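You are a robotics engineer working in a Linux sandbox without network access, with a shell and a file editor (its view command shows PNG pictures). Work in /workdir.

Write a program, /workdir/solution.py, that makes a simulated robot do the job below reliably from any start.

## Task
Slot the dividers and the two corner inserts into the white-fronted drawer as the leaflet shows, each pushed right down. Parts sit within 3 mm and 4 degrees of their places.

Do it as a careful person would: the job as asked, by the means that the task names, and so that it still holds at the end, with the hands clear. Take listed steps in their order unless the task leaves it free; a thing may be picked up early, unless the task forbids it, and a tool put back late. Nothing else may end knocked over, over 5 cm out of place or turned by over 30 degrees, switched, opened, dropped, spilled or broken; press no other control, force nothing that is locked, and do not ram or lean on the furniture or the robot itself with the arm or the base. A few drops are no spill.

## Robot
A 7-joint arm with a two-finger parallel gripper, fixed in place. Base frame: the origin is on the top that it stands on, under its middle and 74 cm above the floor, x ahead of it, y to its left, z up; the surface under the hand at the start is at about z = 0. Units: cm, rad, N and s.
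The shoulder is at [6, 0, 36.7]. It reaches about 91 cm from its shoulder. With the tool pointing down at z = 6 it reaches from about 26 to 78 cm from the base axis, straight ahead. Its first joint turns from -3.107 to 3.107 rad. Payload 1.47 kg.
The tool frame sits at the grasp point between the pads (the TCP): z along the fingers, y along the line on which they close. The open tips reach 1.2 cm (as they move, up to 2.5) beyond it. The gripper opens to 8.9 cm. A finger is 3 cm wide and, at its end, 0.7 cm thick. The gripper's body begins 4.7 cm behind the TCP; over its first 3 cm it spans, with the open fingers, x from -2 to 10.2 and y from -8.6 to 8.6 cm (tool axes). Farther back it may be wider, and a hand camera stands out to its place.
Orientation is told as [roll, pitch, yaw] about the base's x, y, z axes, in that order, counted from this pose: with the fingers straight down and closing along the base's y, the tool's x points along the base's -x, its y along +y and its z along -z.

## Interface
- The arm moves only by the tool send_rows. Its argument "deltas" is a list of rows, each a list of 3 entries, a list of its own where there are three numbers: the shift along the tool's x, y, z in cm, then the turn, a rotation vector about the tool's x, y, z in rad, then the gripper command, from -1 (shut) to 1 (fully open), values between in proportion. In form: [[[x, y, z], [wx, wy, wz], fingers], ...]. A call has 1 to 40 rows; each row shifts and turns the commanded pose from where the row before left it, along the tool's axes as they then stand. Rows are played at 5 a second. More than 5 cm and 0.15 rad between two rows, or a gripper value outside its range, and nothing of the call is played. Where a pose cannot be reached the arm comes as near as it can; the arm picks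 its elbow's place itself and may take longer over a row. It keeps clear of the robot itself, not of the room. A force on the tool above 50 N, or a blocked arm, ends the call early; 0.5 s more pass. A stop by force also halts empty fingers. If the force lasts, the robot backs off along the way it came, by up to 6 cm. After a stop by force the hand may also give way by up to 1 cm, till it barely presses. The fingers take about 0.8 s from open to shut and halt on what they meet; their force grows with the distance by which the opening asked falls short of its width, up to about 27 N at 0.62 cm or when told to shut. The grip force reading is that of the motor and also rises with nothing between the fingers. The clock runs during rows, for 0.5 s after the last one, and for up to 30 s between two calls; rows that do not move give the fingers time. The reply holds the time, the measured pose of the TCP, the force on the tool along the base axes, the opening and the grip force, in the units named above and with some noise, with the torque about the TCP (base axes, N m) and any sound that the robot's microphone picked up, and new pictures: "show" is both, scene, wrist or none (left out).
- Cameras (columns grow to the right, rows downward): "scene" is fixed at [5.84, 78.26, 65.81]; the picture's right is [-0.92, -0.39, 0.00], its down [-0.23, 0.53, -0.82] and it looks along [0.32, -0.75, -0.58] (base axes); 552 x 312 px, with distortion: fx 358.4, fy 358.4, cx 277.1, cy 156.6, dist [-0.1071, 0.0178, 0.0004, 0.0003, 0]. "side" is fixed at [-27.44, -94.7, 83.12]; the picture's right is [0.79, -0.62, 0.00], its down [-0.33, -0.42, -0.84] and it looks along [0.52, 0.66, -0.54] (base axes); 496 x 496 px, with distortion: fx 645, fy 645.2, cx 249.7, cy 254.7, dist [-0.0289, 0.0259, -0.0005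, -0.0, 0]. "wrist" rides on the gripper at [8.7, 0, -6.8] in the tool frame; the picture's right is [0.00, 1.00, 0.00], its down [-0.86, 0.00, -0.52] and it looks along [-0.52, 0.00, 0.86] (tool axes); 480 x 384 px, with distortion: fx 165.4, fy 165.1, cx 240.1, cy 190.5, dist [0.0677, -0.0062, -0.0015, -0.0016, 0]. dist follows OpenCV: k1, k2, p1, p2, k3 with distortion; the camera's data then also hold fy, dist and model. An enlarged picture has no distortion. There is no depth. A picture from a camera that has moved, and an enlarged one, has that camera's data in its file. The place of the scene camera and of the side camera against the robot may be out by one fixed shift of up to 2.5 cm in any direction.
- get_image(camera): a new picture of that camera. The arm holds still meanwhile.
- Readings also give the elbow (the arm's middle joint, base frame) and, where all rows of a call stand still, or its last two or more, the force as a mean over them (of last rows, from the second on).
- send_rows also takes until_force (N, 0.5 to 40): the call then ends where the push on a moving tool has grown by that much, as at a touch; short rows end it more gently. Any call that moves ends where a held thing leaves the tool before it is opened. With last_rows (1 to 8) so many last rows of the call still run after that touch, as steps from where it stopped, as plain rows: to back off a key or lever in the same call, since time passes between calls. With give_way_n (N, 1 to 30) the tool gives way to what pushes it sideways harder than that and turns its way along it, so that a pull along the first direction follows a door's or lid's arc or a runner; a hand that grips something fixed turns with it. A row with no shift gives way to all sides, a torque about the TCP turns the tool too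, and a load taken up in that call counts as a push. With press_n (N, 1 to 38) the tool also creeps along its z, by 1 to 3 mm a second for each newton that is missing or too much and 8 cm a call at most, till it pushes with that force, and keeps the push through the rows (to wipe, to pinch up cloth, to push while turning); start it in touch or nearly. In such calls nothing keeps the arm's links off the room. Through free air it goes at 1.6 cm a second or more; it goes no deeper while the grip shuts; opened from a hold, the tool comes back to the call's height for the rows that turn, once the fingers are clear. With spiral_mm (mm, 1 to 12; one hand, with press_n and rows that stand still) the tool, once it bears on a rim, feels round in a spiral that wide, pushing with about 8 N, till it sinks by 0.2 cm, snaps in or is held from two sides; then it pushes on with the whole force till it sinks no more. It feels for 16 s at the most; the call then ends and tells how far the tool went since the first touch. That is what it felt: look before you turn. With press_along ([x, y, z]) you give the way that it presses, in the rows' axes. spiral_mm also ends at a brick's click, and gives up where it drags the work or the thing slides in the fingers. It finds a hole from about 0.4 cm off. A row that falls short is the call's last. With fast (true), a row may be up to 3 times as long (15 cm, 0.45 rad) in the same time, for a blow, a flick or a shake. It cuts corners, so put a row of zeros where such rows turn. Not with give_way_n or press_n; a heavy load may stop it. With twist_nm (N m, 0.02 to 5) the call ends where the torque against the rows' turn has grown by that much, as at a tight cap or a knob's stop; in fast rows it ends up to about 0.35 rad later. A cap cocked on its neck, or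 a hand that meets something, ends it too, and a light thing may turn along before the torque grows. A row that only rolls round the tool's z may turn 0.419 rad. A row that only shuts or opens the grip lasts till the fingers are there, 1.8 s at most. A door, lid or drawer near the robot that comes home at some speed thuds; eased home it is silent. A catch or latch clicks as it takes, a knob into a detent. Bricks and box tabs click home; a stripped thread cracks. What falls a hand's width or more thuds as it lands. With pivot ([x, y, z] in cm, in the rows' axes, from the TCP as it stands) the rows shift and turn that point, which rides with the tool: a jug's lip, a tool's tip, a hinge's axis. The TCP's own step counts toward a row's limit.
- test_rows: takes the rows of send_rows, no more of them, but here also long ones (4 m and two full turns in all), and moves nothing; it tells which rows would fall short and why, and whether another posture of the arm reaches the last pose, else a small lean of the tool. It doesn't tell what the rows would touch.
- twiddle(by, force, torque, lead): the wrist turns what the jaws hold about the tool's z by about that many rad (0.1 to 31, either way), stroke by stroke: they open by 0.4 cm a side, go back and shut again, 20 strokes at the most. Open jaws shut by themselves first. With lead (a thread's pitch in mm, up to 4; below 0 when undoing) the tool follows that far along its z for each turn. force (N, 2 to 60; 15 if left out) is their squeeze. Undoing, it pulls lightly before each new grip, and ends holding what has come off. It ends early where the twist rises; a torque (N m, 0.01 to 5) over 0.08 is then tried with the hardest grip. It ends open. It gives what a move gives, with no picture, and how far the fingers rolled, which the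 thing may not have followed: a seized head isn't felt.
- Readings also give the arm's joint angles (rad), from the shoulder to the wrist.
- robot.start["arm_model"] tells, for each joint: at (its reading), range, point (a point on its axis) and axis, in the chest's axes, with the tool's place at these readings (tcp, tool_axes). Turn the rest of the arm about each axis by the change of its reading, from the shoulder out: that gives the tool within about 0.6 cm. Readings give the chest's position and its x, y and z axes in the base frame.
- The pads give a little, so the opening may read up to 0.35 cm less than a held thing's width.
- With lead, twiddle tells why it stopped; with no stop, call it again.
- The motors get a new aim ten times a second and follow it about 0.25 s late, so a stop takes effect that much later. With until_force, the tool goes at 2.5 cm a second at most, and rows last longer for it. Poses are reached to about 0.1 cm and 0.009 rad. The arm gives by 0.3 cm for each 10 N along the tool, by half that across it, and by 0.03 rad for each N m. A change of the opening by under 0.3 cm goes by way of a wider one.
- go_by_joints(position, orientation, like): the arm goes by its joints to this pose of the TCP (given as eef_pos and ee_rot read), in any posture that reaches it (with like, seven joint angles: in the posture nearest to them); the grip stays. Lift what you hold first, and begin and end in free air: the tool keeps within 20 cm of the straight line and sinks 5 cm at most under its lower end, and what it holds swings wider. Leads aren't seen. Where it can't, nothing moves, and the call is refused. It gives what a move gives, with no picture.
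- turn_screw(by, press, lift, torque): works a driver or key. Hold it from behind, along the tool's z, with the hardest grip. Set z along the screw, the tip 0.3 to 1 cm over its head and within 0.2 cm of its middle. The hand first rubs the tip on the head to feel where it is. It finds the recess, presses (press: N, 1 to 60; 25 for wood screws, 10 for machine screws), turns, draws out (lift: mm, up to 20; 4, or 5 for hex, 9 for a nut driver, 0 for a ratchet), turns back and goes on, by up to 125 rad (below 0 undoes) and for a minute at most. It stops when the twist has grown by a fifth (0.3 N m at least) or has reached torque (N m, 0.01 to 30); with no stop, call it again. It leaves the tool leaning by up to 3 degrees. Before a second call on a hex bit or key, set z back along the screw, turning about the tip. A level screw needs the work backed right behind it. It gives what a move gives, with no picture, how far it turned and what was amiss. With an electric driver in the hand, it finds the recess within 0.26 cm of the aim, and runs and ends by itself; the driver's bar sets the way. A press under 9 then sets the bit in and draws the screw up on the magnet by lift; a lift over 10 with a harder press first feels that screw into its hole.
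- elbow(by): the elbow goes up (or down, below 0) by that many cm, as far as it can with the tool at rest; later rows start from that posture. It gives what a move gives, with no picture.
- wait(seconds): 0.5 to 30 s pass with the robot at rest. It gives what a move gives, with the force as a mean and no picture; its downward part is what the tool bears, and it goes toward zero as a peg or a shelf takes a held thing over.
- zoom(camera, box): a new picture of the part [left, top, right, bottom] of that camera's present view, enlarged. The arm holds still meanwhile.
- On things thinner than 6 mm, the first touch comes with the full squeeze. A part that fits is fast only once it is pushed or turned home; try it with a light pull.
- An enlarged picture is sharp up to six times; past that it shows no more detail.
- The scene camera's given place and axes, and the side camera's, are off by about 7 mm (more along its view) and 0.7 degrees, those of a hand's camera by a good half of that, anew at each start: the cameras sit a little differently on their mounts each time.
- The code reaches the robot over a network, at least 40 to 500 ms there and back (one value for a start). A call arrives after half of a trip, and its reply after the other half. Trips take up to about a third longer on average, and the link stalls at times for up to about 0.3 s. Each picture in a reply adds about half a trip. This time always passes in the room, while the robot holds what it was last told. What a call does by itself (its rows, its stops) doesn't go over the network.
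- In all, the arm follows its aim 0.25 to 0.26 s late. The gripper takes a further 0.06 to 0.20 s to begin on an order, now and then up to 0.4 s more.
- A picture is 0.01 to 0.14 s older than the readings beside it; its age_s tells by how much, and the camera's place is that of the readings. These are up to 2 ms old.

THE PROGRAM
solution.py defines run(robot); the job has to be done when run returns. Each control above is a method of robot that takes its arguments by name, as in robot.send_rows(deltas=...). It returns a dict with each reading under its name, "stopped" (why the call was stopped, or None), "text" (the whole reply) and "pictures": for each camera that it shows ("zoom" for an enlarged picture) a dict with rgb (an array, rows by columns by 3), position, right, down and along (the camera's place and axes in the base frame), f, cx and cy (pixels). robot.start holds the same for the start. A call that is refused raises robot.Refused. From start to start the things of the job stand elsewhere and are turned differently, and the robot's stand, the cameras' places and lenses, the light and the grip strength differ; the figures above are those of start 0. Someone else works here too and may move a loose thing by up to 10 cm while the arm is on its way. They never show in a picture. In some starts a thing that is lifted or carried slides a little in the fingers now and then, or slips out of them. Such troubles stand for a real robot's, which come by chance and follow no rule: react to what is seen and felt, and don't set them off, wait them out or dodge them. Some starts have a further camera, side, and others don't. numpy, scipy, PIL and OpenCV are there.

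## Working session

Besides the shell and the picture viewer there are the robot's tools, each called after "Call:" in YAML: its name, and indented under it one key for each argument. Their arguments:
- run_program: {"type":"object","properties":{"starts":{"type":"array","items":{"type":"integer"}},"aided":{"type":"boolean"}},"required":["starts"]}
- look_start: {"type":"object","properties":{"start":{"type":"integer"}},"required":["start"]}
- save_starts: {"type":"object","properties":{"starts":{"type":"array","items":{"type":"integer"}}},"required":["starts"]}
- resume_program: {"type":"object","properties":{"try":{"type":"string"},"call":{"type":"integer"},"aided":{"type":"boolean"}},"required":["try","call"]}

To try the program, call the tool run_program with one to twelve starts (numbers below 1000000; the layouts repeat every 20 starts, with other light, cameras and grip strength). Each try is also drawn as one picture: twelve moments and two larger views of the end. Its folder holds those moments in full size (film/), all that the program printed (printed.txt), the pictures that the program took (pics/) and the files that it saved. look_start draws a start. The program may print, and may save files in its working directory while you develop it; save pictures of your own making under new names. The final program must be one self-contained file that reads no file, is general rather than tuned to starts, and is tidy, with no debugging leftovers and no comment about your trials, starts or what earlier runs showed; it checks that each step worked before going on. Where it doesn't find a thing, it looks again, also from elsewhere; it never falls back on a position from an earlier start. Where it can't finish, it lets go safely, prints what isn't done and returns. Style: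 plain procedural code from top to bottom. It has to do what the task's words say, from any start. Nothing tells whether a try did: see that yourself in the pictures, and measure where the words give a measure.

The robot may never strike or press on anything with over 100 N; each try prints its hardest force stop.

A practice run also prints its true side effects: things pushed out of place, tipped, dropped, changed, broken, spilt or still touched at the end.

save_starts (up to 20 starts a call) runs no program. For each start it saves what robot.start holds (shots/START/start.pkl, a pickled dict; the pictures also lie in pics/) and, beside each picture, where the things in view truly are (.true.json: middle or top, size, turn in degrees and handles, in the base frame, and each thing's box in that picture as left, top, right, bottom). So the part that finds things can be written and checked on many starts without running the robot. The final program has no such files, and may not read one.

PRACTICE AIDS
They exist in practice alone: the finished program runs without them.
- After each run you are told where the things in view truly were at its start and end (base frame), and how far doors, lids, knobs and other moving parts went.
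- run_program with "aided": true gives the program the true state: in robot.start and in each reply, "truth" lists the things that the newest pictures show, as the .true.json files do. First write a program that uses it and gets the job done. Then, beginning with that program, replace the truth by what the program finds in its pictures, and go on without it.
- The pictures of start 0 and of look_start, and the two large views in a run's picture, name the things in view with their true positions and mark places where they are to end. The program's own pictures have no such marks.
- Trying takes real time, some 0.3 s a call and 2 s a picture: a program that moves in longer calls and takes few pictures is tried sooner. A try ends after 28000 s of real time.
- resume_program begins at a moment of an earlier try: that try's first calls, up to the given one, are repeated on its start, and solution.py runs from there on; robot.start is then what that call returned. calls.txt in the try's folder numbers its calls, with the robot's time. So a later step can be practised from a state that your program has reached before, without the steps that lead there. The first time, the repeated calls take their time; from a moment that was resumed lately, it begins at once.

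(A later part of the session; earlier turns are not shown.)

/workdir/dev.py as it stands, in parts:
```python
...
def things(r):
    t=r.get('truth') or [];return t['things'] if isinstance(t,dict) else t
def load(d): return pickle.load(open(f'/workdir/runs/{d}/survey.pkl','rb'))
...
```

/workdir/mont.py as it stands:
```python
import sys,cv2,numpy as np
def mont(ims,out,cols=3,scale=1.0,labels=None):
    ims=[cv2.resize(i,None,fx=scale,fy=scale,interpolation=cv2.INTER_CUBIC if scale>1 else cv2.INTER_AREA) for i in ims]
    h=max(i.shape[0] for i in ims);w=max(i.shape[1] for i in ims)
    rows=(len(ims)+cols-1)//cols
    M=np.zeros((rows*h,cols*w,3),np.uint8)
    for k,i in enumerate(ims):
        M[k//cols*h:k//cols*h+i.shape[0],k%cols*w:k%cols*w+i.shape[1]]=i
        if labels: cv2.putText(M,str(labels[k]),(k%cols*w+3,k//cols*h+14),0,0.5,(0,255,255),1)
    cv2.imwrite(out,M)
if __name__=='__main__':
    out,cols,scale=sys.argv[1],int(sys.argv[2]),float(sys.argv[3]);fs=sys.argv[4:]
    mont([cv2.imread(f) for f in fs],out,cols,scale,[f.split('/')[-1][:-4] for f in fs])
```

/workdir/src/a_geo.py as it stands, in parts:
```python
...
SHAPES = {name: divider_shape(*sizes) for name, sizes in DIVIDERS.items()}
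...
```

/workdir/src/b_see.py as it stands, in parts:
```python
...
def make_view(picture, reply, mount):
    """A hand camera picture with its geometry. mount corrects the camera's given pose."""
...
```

View /workdir/runs/017_start21/film.png

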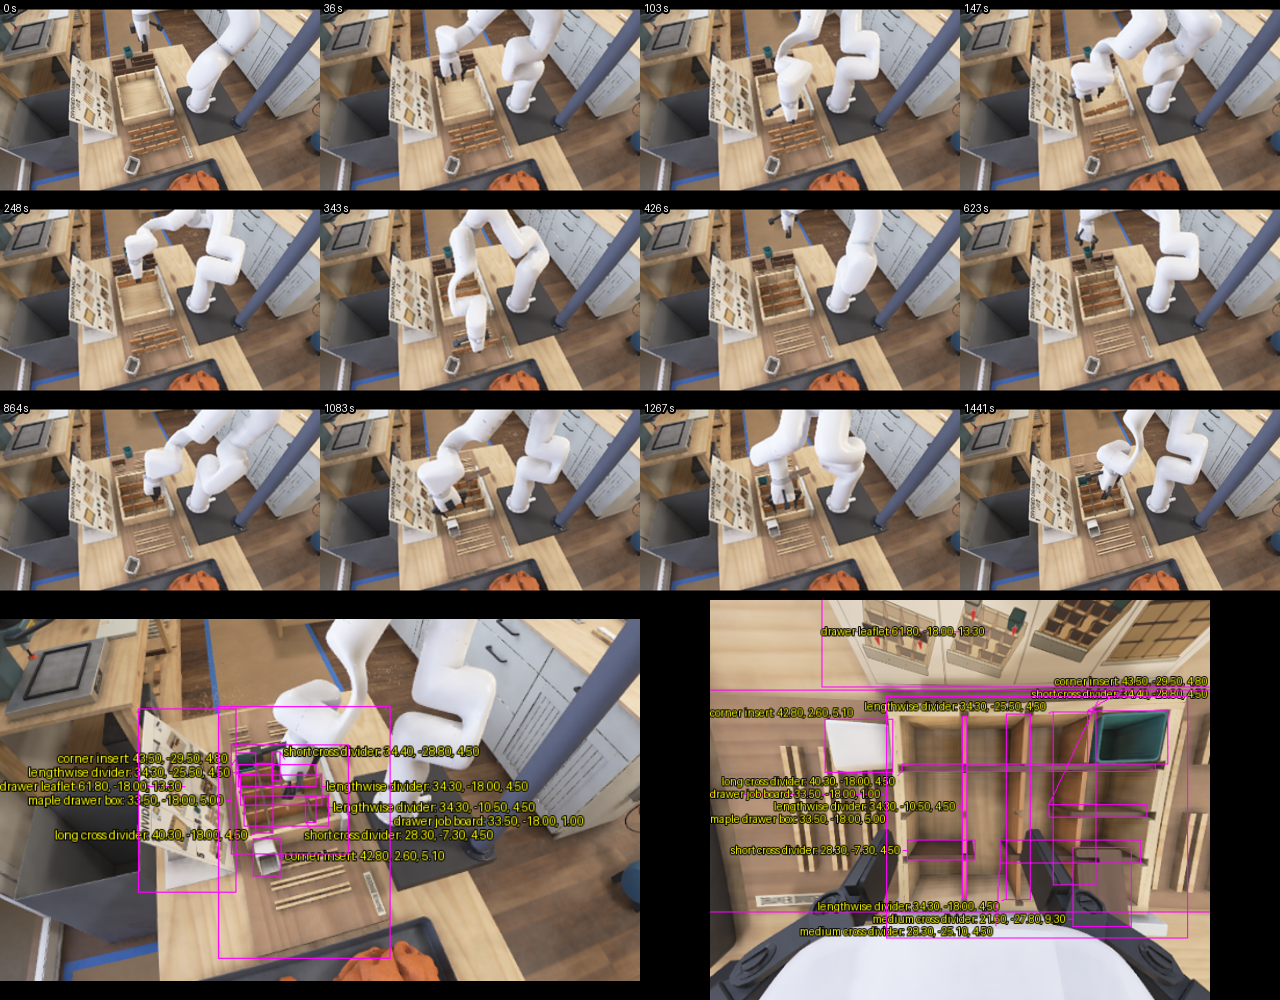

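```bash
cd /workdir && cat > s2.sh <<'E'
#!/bin/bash
# condensed log: s2.sh RUN_startN
grep -vE "^found|^  confirm|^  drawer|^  in hand|^overview|^  down|the held thing left" runs/$1/log.txt | sed 's/stopped in row//; s/true yaw/ty/; s/ypr //; s/\.7999999999999998/.8/; s/  */ /g' | cut -c1-${2:-150}
E
chmod +x s2.sh; ./s2.sh 017_start32
```

```text
drawer [34.27 -2.97 0.94] 0.03616399577766409 0.92
lengthwise 60.7
 hover 0.15 111.3 slant 0.0 grasp [0. 0. 2.05] 0.6 1.8 to [ 34.27 -10.47 4.49]
 entry 0 2.5 1.71 [0.01, 0.0, 0.0]
 pressed -0.02 144.0
lengthwise 144.0
 hover 0.14 167.6 slant 0.0 grasp [0. 0. 2.05] 0.6 1.8 to [34.26 -2.99 4.49]
 DROP at row 10 of 19
 LOST 0.0 [34.0, 5.39, 15.64] 182.2
lengthwise 182.2
 search 0 0.95 0.74 at [33.5 8.6 5.3] [178 -15 -89] err [-0.02 0.05 0.12] ty -2 tilt 90 222.8
 REGRASP
 hover 0.25 258.0 slant 62.0 grasp [ 1.89 -0.69 3.13] 0.6 3.4 to [33.44 25.04 3.69]
 set down 0.27 0.57
lengthwise 296.8
 search 0 0.98 0.81 at [33.3 25. 3.7] [0 0 0] err [-0.06 0.03 -0.01] ty 180 tilt 0 330.1
 hover 0.1 352.3 slant 0.0 grasp [0. 0. 2.05] 0.6 1.8 to [34.26 -2.99 4.49]
 entry 0 2.5 1.75 [-0.02, 0.02, -0.04]
 pressed -0.04 385.7
lengthwise 385.7
 hover 0.1 398.8 slant 0.0 grasp [0. 0. 2.05] 0.6 1.8 to [34.27 4.51 4.49]
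 DROP at row 1 of 18
 LOST 0.0 [33.46, 30.16, 15.61] 411.6
lengthwise 411.6
 search 0 0.96 0.67 at [33.3 31.3 4. ] [-180 0 26] err [-0.02 0.07 0.12] ty 0 tilt 26 437.0
 REGRASP
 hover 0.21 466.4 slant 26.0 grasp [3.33 0. 2.84] 0.6 3.4 to [33.44 30.24 3.69]
 set down 1.4 0.6
lengthwise 495.9
 search 0 0.94 0.81 at [33.4 30.2 3.7] [0 0 0] err [-0.04 0. -0.01] ty -180 tilt 0 524.4
 hover 0.11 553.2 slant 0.0 grasp [0. 0. 2.05] 0.6 1.8 to [34.27 4.51 4.49]
 LOST 0.0 [33.87, 15.03, 15.56] 565.9
lengthwise 565.9
 search 0 1.13 0.82 at [33.5 25. 2.3] [ 0 0 90] err [-0.09 -0.01 0.1 ] ty 180 tilt 90 602.1
 search 1 1.16 0.79 at [33.5 25. 2.3] [ 0 0 90] err [-0.07 0.01 0.08] ty 180 tilt 90 651.1
 REGRASP
 hover 0.18 680.3 slant 0.0 grasp [-1.16 1.07 -0. ] 5.5 8.3 to [37.46 12.82 8.24]
 LOST 0.01 [32.34, 25.05, 13.0] 690.8
lengthwise 690.8
 search 0 1.1 0.79 at [33.3 25.2 2.3] [179 0 -90] err [-0.07 0.06 0.09] ty 179 tilt 90 729.4
 search 1 1.04 0.79 at [33.3 25.2 2.3] [179 0 -90] err [-0.09 0.05 0.12] ty 179 tilt 90 777.3
 REGRASP
 hover 0.13 796.4 slant 0.0 grasp [ 1.98 -1.04 -0. ] 5.5 8.3 to [37.46 12.82 8.24]
 set down 1.03 5.49
lengthwise 822.6
 search 0 0.12 0.41 at [36.9 14.9 5.9] [-180 0 -160] err [-0.63 2.16 -2.28] ty 0 tilt 90 858.3
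 search 1 0.37 0.0 at [ 34.9 -16.8 6.3] [ 4 -3 -10] err [ 0.64 -6.27 1.76] ty 0 tilt 0 916.1
 ! refused [ 26.35 -14.67 17.5 ] [-2.61 1.15 2. 3. -1.37 1.34 2.05] [-2.66 1.05 1.88 2.9 -1.28 1.11 1.29] it found no way there; nothing moved
 search 2 0.39 0.0 at [37.4 12.9 8.2] [-180 0 88] err [-0.07 0.25 -0.01] ty 0 tilt 90 1041.5
 ! refused [37.8 15.75 15.14] [-0.9 -0. 1.68 2.8 1.38 -0.15 -0.66] [-1.36 0.62 1.93 2.82 1.83 -0.76 -1.48] it found no way there; nothing moved
 search 3 0.39 0.0 at [ 34.3 -18.1 5. ] [179 -1 -8] err [ 0. -7.63 0.47] ty 0 tilt 0 1093.8
 search 4 0.27 0.0 at [36.6 10.8 7.4] [ 3 2 46] err [-0.86 -1.89 -0.84] ty 0 tilt 90 1217.7
STUCK the lengthwise part can't be found
long 1217.7
 hover 0.12 1251.3 slant 0.0 grasp [2.3 0. 2.05] 0.6 1.8 to [40.28 -2.98 4.49]
 entry 0 5 1.56 [0.02, 0.01, 0.03]
 pressed 4.97 1289.9
long 1289.9
 search 0 0.51 0.58 at [40.6 -3.5 8.7] [ 90 -11 6] err [ 0.29 -0.65 0.01] ty 90 tilt 11 1333.6
 hover 0.14 1364.7 slant 12.0 grasp [2.3 0. 2.05] 0.6 1.8 to [40.28 -2.95 4.49]
 DROP at row 1 of 10
 LOST 0.01 [39.73, -1.54, 18.67] 1375.7
long 1375.7
 search 0 0.11 0.0 at [18. -0.7 6.8] [90 0 35] err [-22.28 2.14 -1.9 ] ty 90 tilt 11 1418.6
 search 1 0.09 0.7 at [ 31.5 -19.9 3.7] [ 0 1 46] err [ -8.8 -17.14 -5.05] ty 90 tilt 11 1476.5
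 search 2 0.1 0.46 at [40.2 -3.2 8.5] [90 -5 -1] err [-0.09 -0.4 -0.2 ] ty 90 tilt 11 1597.4
 search 3 0.51 0.41 at [40.1 -2.6 8. ] [-89 11 -3] err [ 0.15 0.21 -0.7 ] ty 91 tilt 11 1654.6
 ! go_by_joints 1727.7 [41.22, 14.04, 15.58] F [-4.2, -3.7, 6.5] op 8.99 the force on the tool passed its limit at 50 N (the readings are from [] []
 search 4 0.23 0.6 at [ 33.7 -36.2 3.7] [0 0 0] err [ -7. -35.37 -5.01] ty 88 tilt 9 1778.2
 REGRASP
 hover 0.18 1810.8 slant 0.0 grasp [ 3.83 -0. 3.86] 0.6 1.6 to [ 33.44 -25.76 3.69]
 EMPTY 0.0
long 1821.8
 search 0 0.16 0.0 at [ 15.8 -51.3 11.8] [179 35 89] err [-24.95 -50.52 3.1 ] ty 88 tilt 9 1849.8
 search 1 0.0 0.0 at [30.9 -9.7 6.2] [178 -1 180] err [-9.8 -8.94 -2.51] ty 88 tilt 9 1893.0
 search 2 0.09 0.19 at [41.6 -1. 7.2] [84 2 -9] err [ 0.86 -0.23 -1.54] ty 88 tilt 9 1989.9
 search 3 0.51 0.53 at [40.9 -2.7 8.6] [88 -9 7] err [ 0.19 -1.93 -0.15] ty 88 tilt 9 2036.5
 pressed 4.49 2072.4
long 2072.4
 search 0 0.1 0.0 at [ 20. -45.4 6.3] [-169 7 145] err [-20.71 -44.56 -2.37] ty 88 tilt 9 2107.0
 search 1 0.04 0.0 at [ 42.3 -16.7 3.7] [-4 0 0] err [ 1.65 -15.94 -5.01] ty 88 tilt 9 2158.5
 search 2 0.27 0.59 at [ 33.7 -36.2 3.8] [180 0 0] err [ -6.99 -35.38 -4.93] ty 88 tilt 9 2266.1
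 REGRASP
 hover 0.09 2290.9 slant 0.0 grasp [-3.81 0.01 3.5 ] 0.6 1.6 to [ 33.44 -25.76 3.69]
 EMPTY 0.0
long 2300.5
 search 0 0.15 0.0 at [ 19.6 -49.8 14.5] [ 13 -34 84] err [-21.12 -49.01 5.77] ty 88 tilt 9 2325.1
 search 1 0.01 0.0 at [ 59.8 -34.2 6.3] [ 74 -1 157] err [ 19.09 -33.43 -2.38] ty 88 tilt 9 2366.5
 search 2 0.09 0.23 at [ 15.7 -50.2 12.7] [-176 23 -86] err [-25.01 -49.4 3.99] ty 88 tilt 9 2470.1
 search 3 0.11 0.62 at [ 34.3 -36.3 4.7] [-180 -1 -2] err [ -6.41 -35.5 -4.03] ty 88 tilt 9 2513.0
 search 4 0.24 0.61 at [ 33.7 -36.2 3.8] [0 0 0] err [ -6.98 -35.37 -4.93] ty 88 tilt 9 2618.5
 REGRASP
 hover 0.18 2651.8 slant 0.0 grasp [ 3.75 -0.01 3.95] 0.6 1.6 to [ 33.44 -25.76 3.69]
 EMPTY 0.01
long 2661.4
 search 0 0.09 0.0 at [41.1 0.1 9.4] [ 89 -16 171] err [0.41 0.89 0.68] ty 88 tilt 9 2689.0
 search 1 0.6 0.82 at [40.7 -0.8 8.8] [-92 9 0] err [-0.01 0.03 0.09] ty 88 tilt 9 2736.7
 hover 0.11 2765.4 slant 9.0 grasp [2.3 0. 2.05] 0.6 1.8 to [40.28 -2.95 4.49]
 entry 0 2.5 1.73 [-0.01, 0.0, 0.02]
 pressed -0.06 2796.3
medium 2796.3
 hover 0.3 2820.8 slant 0.0 grasp [1.9 0. 2.05] 0.6 1.8 to [34.39 4.28 4.49]
 entry 0 2.5 1.76 [-0.02, -0.03, 0.01]
 pressed -0.03 2856.2
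medium 2856.2
 hover 0.31 2871.3 slant 0.0 grasp [1.9 0. 2.05] 0.6 1.8 to [28.43 -9.83 4.49]
 entry 0 2.5 1.71 [0.04, -0.03, 0.02]
 pressed -0.05 2907.6
short 2907.6
 hover 0.56 2923.2 slant 0.0 grasp [-0.5 0. 2.05] 0.6 1.8 to [28.38 8.04 4.49]
 DROP at row 12 of 37
 LOST 0.03 [43.73, -30.51, 15.63] 2937.5
short 2937.5
 search 0 0.76 0.61 at [ 46.1 -29. 2.3] [-47 0 -90] err [-0.07 0. 0.06] ty -48 tilt 90 2964.0
 search 1 0.67 0.54 at [ 46.1 -29. 2.3] [-48 0 -90] err [-0.06 -0.03 0.12] ty -48 tilt 90 3002.4
 REGRASP
 hover 0.13 3026.5 slant 0.0 grasp [-0.47 -1.78 0. ] 5.5 8.3 to [37.56 13.08 8.24]
 LOST 0.0 [45.76, -28.78, 13.07] 3037.0
short 3037.0
 search 0 0.64 0.65 at [ 45.4 -29.4 2.3] [-49 0 -90] err [-0.06 0.01 0.11] ty -49 tilt 90 3063.5
 search 1 0.63 0.5 at [ 45.5 -29.4 2.3] [-49 0 -91] err [-0.04 0.02 0.11] ty -49 tilt 90 3100.9
 REGRASP
 hover 0.12 3124.7 slant 1.0 grasp [ 0.33 -1.77 -0. ] 5.5 8.3 to [37.56 13.08 8.24]
 set down 0.38 5.55
short 3146.8
 search 0 0.73 0.6 at [37.6 13. 8.4] [ 0 0 -89] err [-0.03 0.01 0.16] ty 0 tilt 90 3185.9
 REGRASP
 hover 0.31 3211.2 slant 60.0 grasp [ 0.17 -0.6 2.76] 0.6 3.4 to [ 43.98 -30.95 3.69]
 set down 0.3 0.61
short 3242.2
 search 0 0.85 0.58 at [ 43.9 -31. 3.8] [1 0 0] err [-0.03 -0.01 0.07] ty 0 tilt 0 3268.5
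 hover 0.57 3295.1 slant 0.0 grasp [-0.5 0. 2.05] 0.6 1.8 to [28.38 8.04 4.49]
 entry 0 2.5 1.75 [-0.02, 0.01, -0.03]
 pressed -0.03 3330.8
short 3330.8
 hover 0.12 3345.7 slant 0.0 grasp [-0.5 0. 2.05] 0.6 1.8 to [ 34.44 -13.58 4.49]
 entry 0 2.5 1.75 [0.02, -0.01, 0.02]
 pressed -0.04 3380.9
teal 3380.9
 hover 0.13 3394.3 slant 0.0 grasp [0. 0. 2.8] 5.4 7.2 to [ 43.63 -14.11 4.84]
 LOST 0.01 [36.88, -41.59, 16.69] 3407.0
teal 3407.0
 search 0 1.26 0.55 at [ 36.9 -41.6 4.1] [16 -1 -1] err [0. 0.04 0.06] ty -164 tilt 0 3436.1
 hover 0.13 3471.4 slant 1.0 grasp [0. 0. 2.8] 5.4 7.2 to [ 43.63 -14.11 4.84]
 LOST 0.01 [43.6, -14.42, 16.77] 3485.7
teal 3485.7
 search 0 0.91 0.68 at [ 40.9 -25.5 4.8] [-89 1 1] err [-0.06 -0.13 -0.24] ty -90 tilt 0 3514.3
 search 1 1.18 0.54 at [ 40.9 -25.4 5. ] [-90 -1 -1] err [-0.1 0.02 0.02] ty -90 tilt 0 3570.1
 hover 0.15 3609.6 slant 1.0 grasp [0. 0. 2.8] 5.4 7.2 to [ 43.63 -14.11 4.84]
 entry 0 2.5 1.79 [0.0, 0.01, 0.03]
 pressed -0.02 3644.7
white 3644.7
 hover 0.12 3661.4 slant 0.0 grasp [0. 0. 4.] 5.4 7.2 to [43.51 8.67 4.84]
 DROP at row 9 of 35
 LOST 0.0 [36.17, 38.67, 17.87] 3675.6
white 3675.6
 search 0 1.22 0.62 at [36.1 38.6 4.1] [-17 -1 -1] err [-0.04 -0.05 0.08] ty 163 tilt 0 3700.3
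 hover 0.12 3735.6 slant 1.0 grasp [0. 0. 4.] 5.4 7.2 to [43.51 8.67 4.84]
 entry 0 2.5 1.82 [0.0, 0.01, 0.02]
 pressed -0.02 3769.8
VERDICT [('lengthwise', (array([ 0. , -7.5 , 0.01]), 0))] 3781.6
```

```bash
cd /workdir && ./s2.sh 017_start24
```

```text
drawer [34.35 -3.03 0.93] 0.005300551445237917 0.89
lengthwise 60.3
 hover 0.15 111.1 slant 0.0 grasp [0. 0. 2.05] 0.6 1.8 to [ 34.35 -10.53 4.48]
 DROP at row 7 of 20
 LOST 0.0 [33.84, 8.77, 15.59] 124.9
lengthwise 124.9
 search 0 0.69 0.65 at [33.7 14.1 3.7] [180 0 3] err [ 0.01 -0.19 0.01] ty 0 tilt 0 155.8
 search 1 0.92 0.76 at [33.7 14.2 3.7] [0 0 0] err [ 0. -0.06 0.04] ty 0 tilt 0 212.8
STUCK the lengthwise part lies where the fingers can't get at it
lengthwise 212.8
 ! refused [30.2 15.99 17.5 ] [-1.35 1.25 1.86 2.93 -1.53 1.33 1.67] [-1.33 0.44 1.87 2.65 -0.69 1.08 1.84] it found no way there; nothing moved
 hover 0.12 257.5 slant 0.0 grasp [0. 0. 2.05] 0.6 1.8 to [34.35 -3.03 4.48]
 entry 0 2.5 1.72 [0.01, 0.0, 0.05]
 pressed -0.02 290.3
lengthwise 290.3
 hover 0.1 302.8 slant 0.0 grasp [0. 0. 2.05] 0.6 1.8 to [34.34 4.47 4.48]
 entry 0 2.5 1.73 [-0.01, 0.01, -0.01]
 pressed -0.04 334.6
long 334.6
 hover 0.14 358.2 slant 0.0 grasp [2.3 0. 2.05] 0.6 1.8 to [40.35 -3.04 4.48]
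 entry 0 2.5 1.72 [0.02, -0.01, -0.01]
 pressed -0.04 392.8
medium 392.8
 hover 0.3 407.9 slant 0.0 grasp [1.9 0. 2.05] 0.6 1.8 to [34.33 4.03 4.48]
 DROP at row 26 of 34
 LOST 0.0 [33.1, -3.78, 15.57] 425.2
medium 425.2
 search 0 0.45 0.75 at [ 31.3 -10.3 10.4] [-89 -3 -1] err [0.07 0.02 0.14] ty -90 tilt 3 462.0
 search 1 0.28 0.0 at [35.3 18.4 3.7] [172 10 -41] err [ 4.14 28.66 -6.63] ty -90 tilt 3 517.0
 search 2 -0.27 0.0 at [20.2 -4.4 2.9] [ 127 -8 -178] err [-10.96 5.94 -7.41] ty -90 tilt 3 626.0
 search 3 0.01 0.0 at [ 57.4 -14.3 7.9] [107 3 -32] err [26.17 -4.01 -2.4 ] ty -90 tilt 3 687.9
 search 4 0.05 0.0 at [ 27. -10.9 5.8] [124 -1 7] err [-4.25 -0.58 -4.47] ty -90 tilt 3 790.7
STUCK the medium part can't be found
medium 790.7
 hover 0.34 819.3 slant 0.0 grasp [1.9 0. 2.05] 0.6 1.8 to [ 28.34 -10.07 4.48]
 entry 0 2.5 1.81 [0.0, 0.09, -0.21]
 ! send_rows 845.0 [28.39, -8.18, 9.63] F [-1.1, -0.3, -1.1] op 0.62 5: the arm was blocked (arm near the robot's body); the [] []
 ! send_rows 846.1 [28.38, -8.18, 9.54] F [-0.6, -0.6, -0.3] op 0.62 2: the arm was blocked (arm near the robot's body); the [] []
 pressed -0.03 856.7
short 856.7
 hover 0.56 874.5 slant 0.0 grasp [-0.5 0. 2.05] 0.6 1.8 to [28.41 7.76 4.48]
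 entry 0 2.5 1.84 [0.04, 0.03, -0.02]
 pressed -0.03 911.3
short 911.3
 hover 0.12 926.8 slant 0.0 grasp [-0.5 0. 2.05] 0.6 1.8 to [ 34.37 -13.81 4.48]
 entry 0 5 -0.54 [-0.01, -0.01, 0.03]
 entry 0.25 5 -0.51 [0.0, 0.01, -0.01]
 entry -0.25 5 -0.49 [-0.06, 0.01, -0.01]
 entry 0.5 5 -0.44 [-0.01, -0.02, 0.02]
 entry -0.5 5 -0.48 [-0.06, 0.06, 0.0]
 WON'T GO
 set down 0.1 0.61
short 994.0
 search 0 0.62 0.66 at [ 43.9 -36.3 3.8] [0 1 1] err [ 0.04 -0.07 0.06] ty 0 tilt 0 1018.1
 hover 0.13 1045.3 slant 1.0 grasp [-0.5 0. 2.05] 0.6 1.8 to [ 34.36 -13.82 4.48]
 DROP at row 19 of 31
 LOST 0.0 [40.72, -29.27, 15.72] 1060.2
short 1060.2
 search 0 0.62 0.69 at [ 34.6 -14.1 8.6] [-89 3 -90] err [-5.27 21.38 6.58] ty 90 tilt 108 1088.5
 search 1 0.68 0.0 at [ 39.9 -35.5 2.2] [ 90 0 -107] err [0.02 0.04 0.17] ty 90 tilt 108 1139.0
 search 2 0.75 0.47 at [ 39.8 -35.6 2.4] [ 90 1 -98] err [-0.13 -0.08 0.44] ty 90 tilt 108 1243.7
 REGRASP
 hover 0.14 1270.2 slant 8.0 grasp [-0.2 -1.32 -0. ] 5.5 8.3 to [37.54 12.79 8.23]
 set down 0.53 5.49
short 1294.7
 search 0 0.18 0.0 at [ 65. -15. 0.7] [-40 -1 93] err [ 27.27 -27.8 -7.55] ty 0 tilt 90 1326.7
 search 1 0.29 0.0 at [ 57.7 -51.1 2.9] [-89 7 -90] err [ 29.37 -58.85 -1.56] ty -90 tilt 0 1366.8
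 search 2 0.35 0.0 at [34.3 -6.6 7.7] [-89 -3 -90] err [ 6.01 -14.39 3.25] ty -90 tilt 0 1466.9
 search 3 0.45 0.5 at [ 34.4 -14.2 8. ] [-89 -1 -89] err [ 6.06 -21.97 3.48] ty -90 tilt 0 1520.7
 search 4 0.23 0.0 at [53.9 -6.3 8. ] [-38 42 -87] err [ 16.16 -19.05 -0.24] ty 0 tilt 90 1631.5
STUCK the short part can't be found
teal 1631.5
 hover 0.12 1659.5 slant 0.0 grasp [0. 0. 2.8] 5.4 7.2 to [ 43.51 -14.41 4.83]
 entry 0 2.5 1.83 [0.0, 0.01, -0.03]
 pressed -0.02 1694.1
white 1694.1
 hover 0.13 1710.2 slant 0.0 grasp [0. 0. 2.8] 5.4 7.2 to [43.52 8.37 4.83]
 entry 0 5 -0.5 [0.02, 0.0, 0.01]
 entry 0.25 5 -0.4 [0.05, 0.04, 0.04]
 entry -0.25 5 -0.51 [-0.02, 0.09, 0.05]
 entry 0.5 5 -0.3 [0.03, 0.01, 0.06]
 entry -0.5 5 -0.53 [-0.02, 0.07, 0.05]
 WON'T GO
 DROP at row 8 of 16
 LOST 0.0 [42.62, 30.5, 18.01] 1766.8
white 1766.8
 search 0 0.88 0.46 at [48.1 25.4 3.8] [ 95 -1 -94] err [0.09 0.09 0.26] ty -85 tilt 89 1791.6
 search 1 1.02 0.47 at [48. 25.3 3.6] [95 -4 89] err [-0.02 -0. 0.1 ] ty -85 tilt 89 1848.6
 REGRASP
 hover 1.35 1889.9 slant 34.0 grasp [-0. 2.02 -0.22] 6.8 8.9 to [42.34 35.97 4.03]
 set down 0.01 6.66
white 1918.3
 search 0 1.21 0.48 at [42.3 35.9 4. ] [180 0 0] err [ 0.02 -0.07 0.03] ty 0 tilt 0 1947.6
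 hover 0.12 1983.3 slant 0.0 grasp [0. 0. 2.8] 5.4 7.2 to [43.47 8.34 4.83]
 entry 0 5 -0.49 [0.01, 0.07, 0.06]
 entry 0.25 5 -0.4 [-0.01, 0.0, 0.01]
 entry -0.25 5 -0.51 [0.03, 0.07, 0.02]
 entry 0.5 5 -0.31 [-0.05, 0.01, 0.03]
 entry -0.5 5 -0.54 [0.0, 0.08, 0.03]
 WON'T GO
 set down 0.01 5.39
white 2055.0
 search 0 1.2 0.6 at [42.4 35.8 4.1] [-90 -1 0] err [ 0.05 -0.05 0.1 ] ty -90 tilt 0 2081.2
 hover 0.07 2114.9 slant 1.0 grasp [0. 0. 2.8] 5.4 7.2 to [43.47 8.32 4.83]
 entry 0 5 -0.55 [-0.02, 0.03, 0.03]
 entry 0.25 5 -0.46 [0.03, 0.03, -0.01]
 entry -0.25 5 -0.55 [0.0, 0.04, 0.05]
 entry 0.5 5 -0.36 [0.06, 0.04, 0.01]
 entry -0.5 5 -0.55 [0.0, 0.06, 0.01]
 WON'T GO
 DROP at row 0 of 16
 LOST 0.0 [43.42, 8.86, 18.17] 2166.9
white 2166.9
 search 0 0.77 0.42 at [44.4 7.9 10.1] [ 62 -30 43] err [-0.03 -0.08 0.23] ty -118 tilt 51 2196.3
 search 1 0.78 0.49 at [44.4 7.9 10.1] [-118 30 -43] err [-0.03 -0.08 0.17] ty -118 tilt 51 2253.5
 REGRASP
 hover 0.37 2291.5 slant 37.0 grasp [ 0. -1.64 2.72] 6.8 8.9 to [42.34 35.97 4.03]
 set down 0.13 6.85
white 2319.6
 search 0 1.18 0.61 at [42.6 35.9 4.1] [-88 -1 0] err [ 0.05 -0.04 0.08] ty -88 tilt 0 2344.2
 hover 0.07 2377.9 slant 1.0 grasp [0. 0. 2.8] 5.4 7.2 to [43.46 8.36 4.83]
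 entry 0 5 -0.5 [0.02, 0.07, 0.0]
 entry 0.25 5 -0.42 [0.04, 0.06, 0.03]
 entry -0.25 5 -0.48 [0.06, 0.05, 0.04]
 entry 0.5 5 -0.31 [0.04, 0.06, -0.01]
 entry -0.5 5 -0.55 [0.02, -0.03, 0.01]
 WON'T GO
 set down 0.01 5.33
white 2445.3
 search 0 1.21 0.58 at [42.4 35.9 4.1] [90 1 0] err [ 0.04 -0.13 0.11] ty -90 tilt 0 2472.4
 hover 0.07 2506.1 slant 1.0 grasp [0. 0. 2.8] 5.4 7.2 to [43.47 8.32 4.83]
 DROP at row 2 of 19
 LOST 0.0 [42.42, 35.97, 16.74] 2518.2
white 2518.2
 search 0 1.16 0.46 at [37.2 36. 3.8] [-92 0 90] err [-0.01 -0.05 0.28] ty -91 tilt 89 2544.9
 search 1 1.11 0.38 at [37.2 36. 3.6] [ 88 -3 -89] err [ 0.05 -0.05 0.13] ty -91 tilt 89 2600.3
 search 2 1.11 0.46 at [37.3 35.9 3.6] [ 88 -2 -90] err [ 0.07 -0.05 0.14] ty -91 tilt 89 2720.9
 REGRASP
 hover 0.21 2760.3 slant 48.0 grasp [-0. -2.11 0.72] 6.8 8.9 to [32.34 35.97 4.03]
 set down 0.02 6.75
white 2791.9
 search 0 1.24 0.57 at [32.4 36. 4. ] [91 0 0] err [ 0.05 -0.04 0.03] ty 91 tilt 0 2817.1
 hover 0.07 2850.8 slant 0.0 grasp [0. 0. 2.8] 5.4 7.2 to [43.47 8.32 4.83]
 entry 0 5 -0.48 [-0.01, 0.03, 0.01]
 entry 0.25 5 -0.41 [0.02, 0.04, -0.01]
 entry -0.25 5 -0.48 [0.02, 0.04, 0.04]
 entry 0.5 5 -0.35 [0.02, 0.05, 0.03]
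 entry -0.5 5 -0.53 [0.01, 0.05, 0.05]
 WON'T GO
 set down 0.01 5.32
white 2915.3
 search 0 1.2 0.6 at [42.4 35.8 4.1] [90 1 0] err [ 0.06 -0.06 0.12] ty 90 tilt 0 2942.6
 hover 0.07 2976.3 slant 1.0 grasp [0. 0. 2.8] 5.4 7.2 to [43.47 8.32 4.83]
 entry 0 5 -0.52 [-0.02, -0.02, -0.01]
 entry 0.25 5 -0.41 [0.05, 0.04, 0.01]
 entry -0.25 5 -0.52 [0.01, 0.09, 0.02]
 entry 0.5 5 -0.35 [0.03, -0.01, -0.01]
 entry -0.5 5 -0.55 [0.03, 0.03, 0.03]
 WON'T GO
 set down 0.02 5.35
white 3044.1
 search 0 1.2 0.54 at [42.3 35.9 4.1] [90 1 1] err [-0.02 -0.04 0.08] ty 90 tilt 0 3070.9
 hover 0.07 3104.6 slant 1.0 grasp [0. 0. 2.8] 5.4 7.2 to [43.5 8.32 4.83]
 DROP at row 0 of 19
 LOST 0.0 [42.34, 35.96, 16.79] 3116.3
white 3116.3
 search 0 1.23 0.58 at [42.4 35.9 4.1] [90 1 0] err [-0.02 -0.14 0.07] ty 90 tilt 0 3142.5
 hover 0.07 3176.2 slant 1.0 grasp [0. 0. 2.8] 5.4 7.2 to [43.5 8.32 4.83]
 entry 0 5 -0.53 [-0.02, -0.03, 0.0]
 entry 0.25 5 -0.48 [-0.02, -0.01, -0.03]
 entry -0.25 5 -0.54 [0.03, 0.06, 0.01]
 entry 0.5 5 -0.48 [0.09, 0.06, 0.04]
 entry -0.5 5 -0.53 [0.09, 0.06, -0.04]
 WON'T GO
 set down 0.05 5.38
white 3244.1
 search 0 1.28 0.47 at [42.5 35.9 4. ] [-90 0 0] err [ 0.06 -0.11 0.03] ty 90 tilt 0 3270.8
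 hover 0.07 3304.7 slant 0.0 grasp [0. 0. 2.8] 5.4 7.2 to [43.49 8.34 4.83]
 entry 0 5 -0.52 [0.04, 0.02, -0.01]
 entry 0.25 5 -0.48 [0.03, -0.02, 0.0]
 entry -0.25 5 -0.56 [0.07, 0.11, 0.02]
 entry 0.5 5 -0.37 [0.08, 0.01, 0.0]
 entry -0.5 5 -0.55 [0.03, 0.02, -0.04]
 WON'T GO
 set down 0.03 5.31
white 3371.3
 search 0 1.19 0.54 at [42.4 35.9 4.1] [-90 -1 0] err [ 0.04 -0.14 0.13] ty 90 tilt 0 3397.7
 hover 0.07 3429.1 slant 1.0 grasp [0. 0. 2.8] 5.4 7.2 to [43.49 8.35 4.83]
 DROP at row 8 of 19
 LOST 0.0 [42.96, 22.16, 16.72] 3442.2
STUCK the white part won't go in
VERDICT [('lengthwise', (array([-0.03, 7.65, 0.02]), 0)), ('medium', (array([ -0.03, -14.2 , 3.32]), 90)), ('short', (array([-6.02, 21.65, 0.02]), 0))
```

```bash
cd /workdir && ./s2.sh 017_start27 120 | grep -vE "entry|refused|^(length|long|medium|short|teal|white)" | head -110
```

```text
drawer [34.32 -8.08 0.95] 0.05164673563538856 0.82
 hover 0.17 99.4 slant 0.0 grasp [0. 0. 2.05] 0.6 1.8 to [ 34.32 -15.58 4.5 ]
 DROP at row 12 of 20
 LOST 0.0 [34.1, -10.07, 15.57] 113.5
 search 0 0.02 0.08 at [19.1 -7.1 4.9] [ 97 2 -166] err [-15.13 -1.47 -3.28] ty 0 tilt 90 145.0
 search 1 0.05 0.0 at [ 32.5 -26.5 12.4] [-122 50 63] err [ -1.66 -20.89 4.18] ty 0 tilt 90 194.4
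 search 2 0.36 0.0 at [34. -6.9 6.8] [176 -4 -81] err [-0.22 -1.32 -1.38] ty 0 tilt 90 307.7
 search 3 -0.0 0.59 at [ 27.5 -23.8 4.6] [ 0 0 10] err [ -6.65 -18.22 -3.63] ty 0 tilt 90 354.2
 search 4 0.42 0.0 at [34.3 -5.8 8.3] [ 0 0 90] err [ 0.09 -0.18 0.07] ty 0 tilt 90 451.8
STUCK the lengthwise part can't be found
 hover 0.15 486.2 slant 0.0 grasp [0. 0. 2.05] 0.6 1.8 to [34.32 -8.08 4.5 ]
 WON'T GO
 set down 0.06 0.6
 search 0 0.85 0.78 at [33.6 19.9 3.7] [180 0 0] err [-0.01 -0.07 -0. ] ty 180 tilt 0 583.2
 hover 0.12 613.2 slant 0.0 grasp [0. 0. 2.05] 0.6 1.8 to [34.31 -8.09 4.5 ]
 WON'T GO
 DROP at row 0 of 16
 LOST 0.0 [33.78, -8.02, 17.04] 657.9
 search 0 0.86 0.79 at [33.7 -8.3 8.3] [175 -11 26] err [-0.01 -0.04 0.02] ty 175 tilt 28 691.1
 REGRASP
 hover 0.19 718.1 slant 26.0 grasp [-0.03 0. 2.99] 0.6 3.4 to [33.53 19.94 3.7 ]
 EMPTY 1.19
 search 0 0.94 0.75 at [33.7 -9.2 8.5] [ -4 11 -22] err [-0.02 -0.09 0.02] ty 176 tilt 25 766.9
 hover 0.17 803.2 slant 25.0 grasp [0. 0. 2.05] 0.6 1.8 to [34.32 -8.09 4.5 ]
 BLOCKED [-0.01 -0.04 -4.56]
 search 0 1.01 0.72 at [33.7 -9.2 8.5] [176 -11 22] err [-0.01 -0.09 -0.02] ty 176 tilt 25 835.6
 hover 0.81 872.9 slant 25.0 grasp [0. 0. 2.05] 0.6 1.8 to [34.32 -8.09 4.5 ]
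 BLOCKED [ 0.02 -0.03 -4.63]
 search 0 1.01 0.81 at [33.7 -9.2 8.5] [ -4 11 -22] err [-0. -0.09 0. ] ty 176 tilt 25 917.8
 hover 0.2 950.7 slant 24.0 grasp [0. 0. 2.05] 0.6 1.8 to [34.32 -8.09 4.5 ]
 BLOCKED [-0.07 -0.05 -4.56]
 search 0 0.72 0.41 at [34.3 -7. 10.1] [ 0 0 160] err [-0.02 -0.16 0.37] ty 0 tilt 151 997.7
 search 1 0.71 0.6 at [34.3 -6.8 9.8] [-180 0 -151] err [-0.02 -0.04 0.06] ty 0 tilt 151 1056.2
STUCK the lengthwise part lies where the fingers can't get at it
 hover 0.1 1102.6 slant 0.0 grasp [0. 0. 2.05] 0.6 1.8 to [34.32 -0.59 4.5 ]
 pressed -0.03 1135.0
 hover 0.12 1148.5 slant 0.0 grasp [2.3 0. 2.05] 0.6 1.8 to [40.35 -8.1 4.5 ]
 LOST 0.0 [35.74, -30.84, 15.62] 1158.5
 search 0 0.65 0.7 at [ 33.7 -30.9 3.7] [0 0 0] err [-0. -0.13 -0. ] ty 0 tilt 0 1181.5
 hover 0.13 1212.8 slant 0.0 grasp [2.3 0. 2.05] 0.6 1.8 to [40.35 -8.1 4.5 ]
 WON'T GO
 DROP at row 16 of 27
 LOST 0.0 [39.57, -16.82, 17.05] 1260.1
 search 0 0.25 0.7 at [25.7 -8.7 13.1] [-4 12 94] err [-14.68 0.98 3.13] ty -4 tilt 96 1288.5
 search 1 0.01 0.0 at [48.6 -6.7 3.7] [91 0 0] err [ 8.17 2.98 -6.3 ] ty -4 tilt 96 1349.2
 search 2 0.2 0.67 at [47.5 -6.9 5.2] [90 0 -4] err [ 7.13 2.79 -4.79] ty -4 tilt 96 1455.2
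 search 3 0.52 0.6 at [40.4 -9.8 10.1] [-4 12 96] err [-0. -0.12 0.13] ty -4 tilt 96 1499.4
 search 4 0.23 0.48 at [37.9 -9.6 10.6] [ -4 12 -84] err [-2.47 0.05 0.64] ty -4 tilt 96 1600.6
STUCK the long part can't be found
 hover 0.23 1633.2 slant 0.0 grasp [1.9 0. 2.05] 0.6 1.8 to [34.31 -0.98 4.5 ]
 WON'T GO
 LOST 4.4 [25.21, -35.44, 17.38] 1680.8
 search 0 0.38 0.33 at [ 29.3 -29.3 7.4] [ -4 29 180] err [ 0.9 -0.47 -0.16] ty 177 tilt 147 1707.2
 search 1 0.02 0.41 at [ 43.1 -54. 3.7] [102 0 0] err [ 16.44 -12.66 -0. ] ty 0 tilt 0 1750.3
 search 2 0.47 0.6 at [36. 0.1 8.3] [-46 0 90] err [ 7.58 28.93 0.68] ty 177 tilt 147 1844.6
 search 3 0.32 0.0 at [ 22.5 -31. 5.9] [ 2 0 136] err [-5.85 -2.21 -1.67] ty 177 tilt 147 1893.2
 search 4 0.2 0.0 at [ 17.7 -32.5 4.9] [ 157 -24 -126] err [-10.67 -3.71 -2.74] ty 177 tilt 147 1996.3
STUCK the medium part can't be found
 hover 0.16 2021.2 slant 0.0 grasp [1.9 0. 2.05] 0.6 1.8 to [ 28.31 -15.15 4.5 ]
 WON'T GO
 DROP at row 8 of 28
 LOST 0.0 [30.03, -14.11, 19.07] 2045.7
 search 0 0.32 0.55 at [36. 1.6 8.2] [-47 0 89] err [10.36 23.32 -0.43] ty 35 tilt 40 2079.3
 search 1 0.3 0.52 at [41.1 -3.9 8.3] [-47 0 89] err [15.51 17.82 -0.34] ty 35 tilt 40 2132.4
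 search 2 0.38 0.58 at [40.5 -3.2 8.3] [133 0 -89] err [14.87 18.5 -0.34] ty 35 tilt 40 2223.6
 search 3 0.44 0.6 at [36. 1.6 8.3] [-47 0 90] err [10.37 23.29 -0.34] ty 35 tilt 40 2270.7
 ! send_rows 2345.7 [32.6, 7.93, 18.52] F [-1.0, 0.9, -0.1] op 8.89 ["row 8 (row 8: the arm would meet the robot's body;
 search 4 0.14 0.68 at [ 25.7 -22.1 8.5] [ 33 37 -150] err [ 0.1 -0.37 -0.05] ty 35 tilt 40 2371.8
STUCK the medium part can't be found
 hover 0.78 2402.1 slant 0.0 grasp [-0.5 0. 2.05] 0.6 1.8 to [27.25 0.6 4.5 ]
 WON'T GO
 set down 0.15 0.59
 search 0 0.62 0.59 at [ 44.1 -36.2 3.8] [0 0 0] err [ 0. -0.08 0.07] ty 0 tilt 0 2498.4
 hover 0.7 2522.8 slant 0.0 grasp [-0.5 0. 2.05] 0.6 1.8 to [27.2 0.62 4.5 ]
 WON'T GO
 DROP at row 18 of 32
 LOST 0.0 [33.99, -14.85, 17.02] 2572.8
 search 0 1.03 0.6 at [ 36.7 -12.9 2.1] [ 9 0 89] err [-0.03 -0.07 0.06] ty 9 tilt 90 2598.4
 search 1 0.91 0.63 at [ 36.7 -12.9 2.1] [ 9 0 89] err [-0.05 -0.07 0.08] ty 9 tilt 90 2647.7
STUCK the short part lies where the fingers can't get at it
 hover 0.11 2687.3 slant 0.0 grasp [-0.5 0. 2.05] 0.6 1.8 to [ 33.9 -20.77 4.5 ]
 pressed -0.04 2719.6
 hover 0.11 2730.2 slant 0.0 grasp [0. 0. 2.8] 5.4 7.2 to [ 43.08 -21.05 4.85]
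 LOST 0.0 [38.54, -48.39, 16.72] 2740.5
 search 0 1.37 0.66 at [ 38.5 -48.5 4. ] [180 1 1] err [ 0.03 -0.09 -0.04] ty 0 tilt 0 2763.9
 hover 0.12 2798.7 slant 1.0 grasp [0. 0. 2.8] 5.4 7.2 to [ 43.08 -21.05 4.85]
 pressed -0.06 2830.5
 hover 0.12 2845.7 slant 0.0 grasp [0. 0. 2.8] 5.4 7.2 to [42.33 1.7 4.85]
 DROP at row 2 of 22
 LOST 0.01 [45.37, 31.07, 16.73] 2858.2
 search 0 0.91 0.4 at [52.3 33.2 3.4] [-66 0 83] err [ 0.15 -0.23 0.14] ty 115 tilt 97 2880.6
 search 1 1.04 0.25 at [52.3 33.1 3.6] [114 0 -82] err [ 0.1 -0.27 0.32] ty 115 tilt 97 2933.6
 search 2 1.03 0.29 at [52.3 33.1 3.6] [114 0 -82] err [ 0.08 -0.27 0.27] ty 115 tilt 97 3042.7
 search 3 1.09 0.38 at [52.3 33.2 3.4] [-65 2 82] err [ 0.14 -0.18 0.08] ty 115 tilt 97 3095.6
 search 4 1.07 0.32 at [52.3 33.2 3.4] [114 -2 -82] err [ 0.15 -0.22 0.12] ty 115 tilt 97 3206.6
STUCK the white part can't be found
VERDICT [('lengthwise', (array([-0.49, 11.38, 0.6 ]), 90)), ('lengthwise', (array([-0.25, 3.89, 0.6 ]), 90)), ('long', (
```

```bash
cd /workdir && cat > cases.py <<'E'
from dev import *
def cases_of(d):
    L=pickle.load(open(f'/workdir/runs/{d}/log.pkl','rb'));pics=[];out=[]
    for r in L:
        if r.get('pictures') and ('wrist' in r['pictures'] or 'zoom' in r['pictures']): pics.append(r)
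        if r['call']=='case': out.append(dict(r,run=d,pics=pics[-8:],survey=pics[-16:-8]))
    return out
def views_of(c,key='pics'):
    out=[]
    for r in c[key]:
        p=dict(r['pictures'].get('wrist') or r['pictures']['zoom']);p['rgb']=cv2.imdecode(p['rgb'],1)
        out.append(make_view(p,r,c['mount']))
    return out
def job_of(c):
    job=dict(drawer=c['drawer'],board=c['board'],maple=c['maple'],mount=c['mount'],rng=np.random.default_rng(0),parts=[dict(p,shape=SHAPES[p['kind']]) for p in c['parts']])
    return job,job['parts'][c['index']]
if __name__=='__main__':
    C=[c for s in (21,32,24,27) for c in cases_of(f'017_start{s}')]
    print(len(C));pickle.dump(C,open('cases017.pkl','wb'))
    for t in things(C[0]['pics'][0])[:3]: print(t)
E
python3 cases.py; ls -la cases017.pkl
```

```text
126
{'name': 'lengthwise divider', 'centre': [33.7, -5.5, 8.4], 'size': [24.9, 0.6, 5.5], 'yaw': -1.0, 'tilt': 12, 'foot_top_z': [3.2, 13.6]}
{'name': 'lengthwise divider', 'centre': [33.5, 10.0, 3.7], 'size': [24.9, 0.6, 5.5], 'yaw': 0.0, 'tilt': 0, 'foot_top_z': [0.9, 6.4]}
{'name': 'lengthwise divider', 'centre': [33.5, 15.2, 3.7], 'size': [24.9, 0.6, 5.5], 'yaw': 0.0, 'tilt': 0, 'foot_top_z': [0.9, 6.4]}
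-rw-r--r-- 1 agent agent 346087073 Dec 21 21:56 cases017.pkl
```

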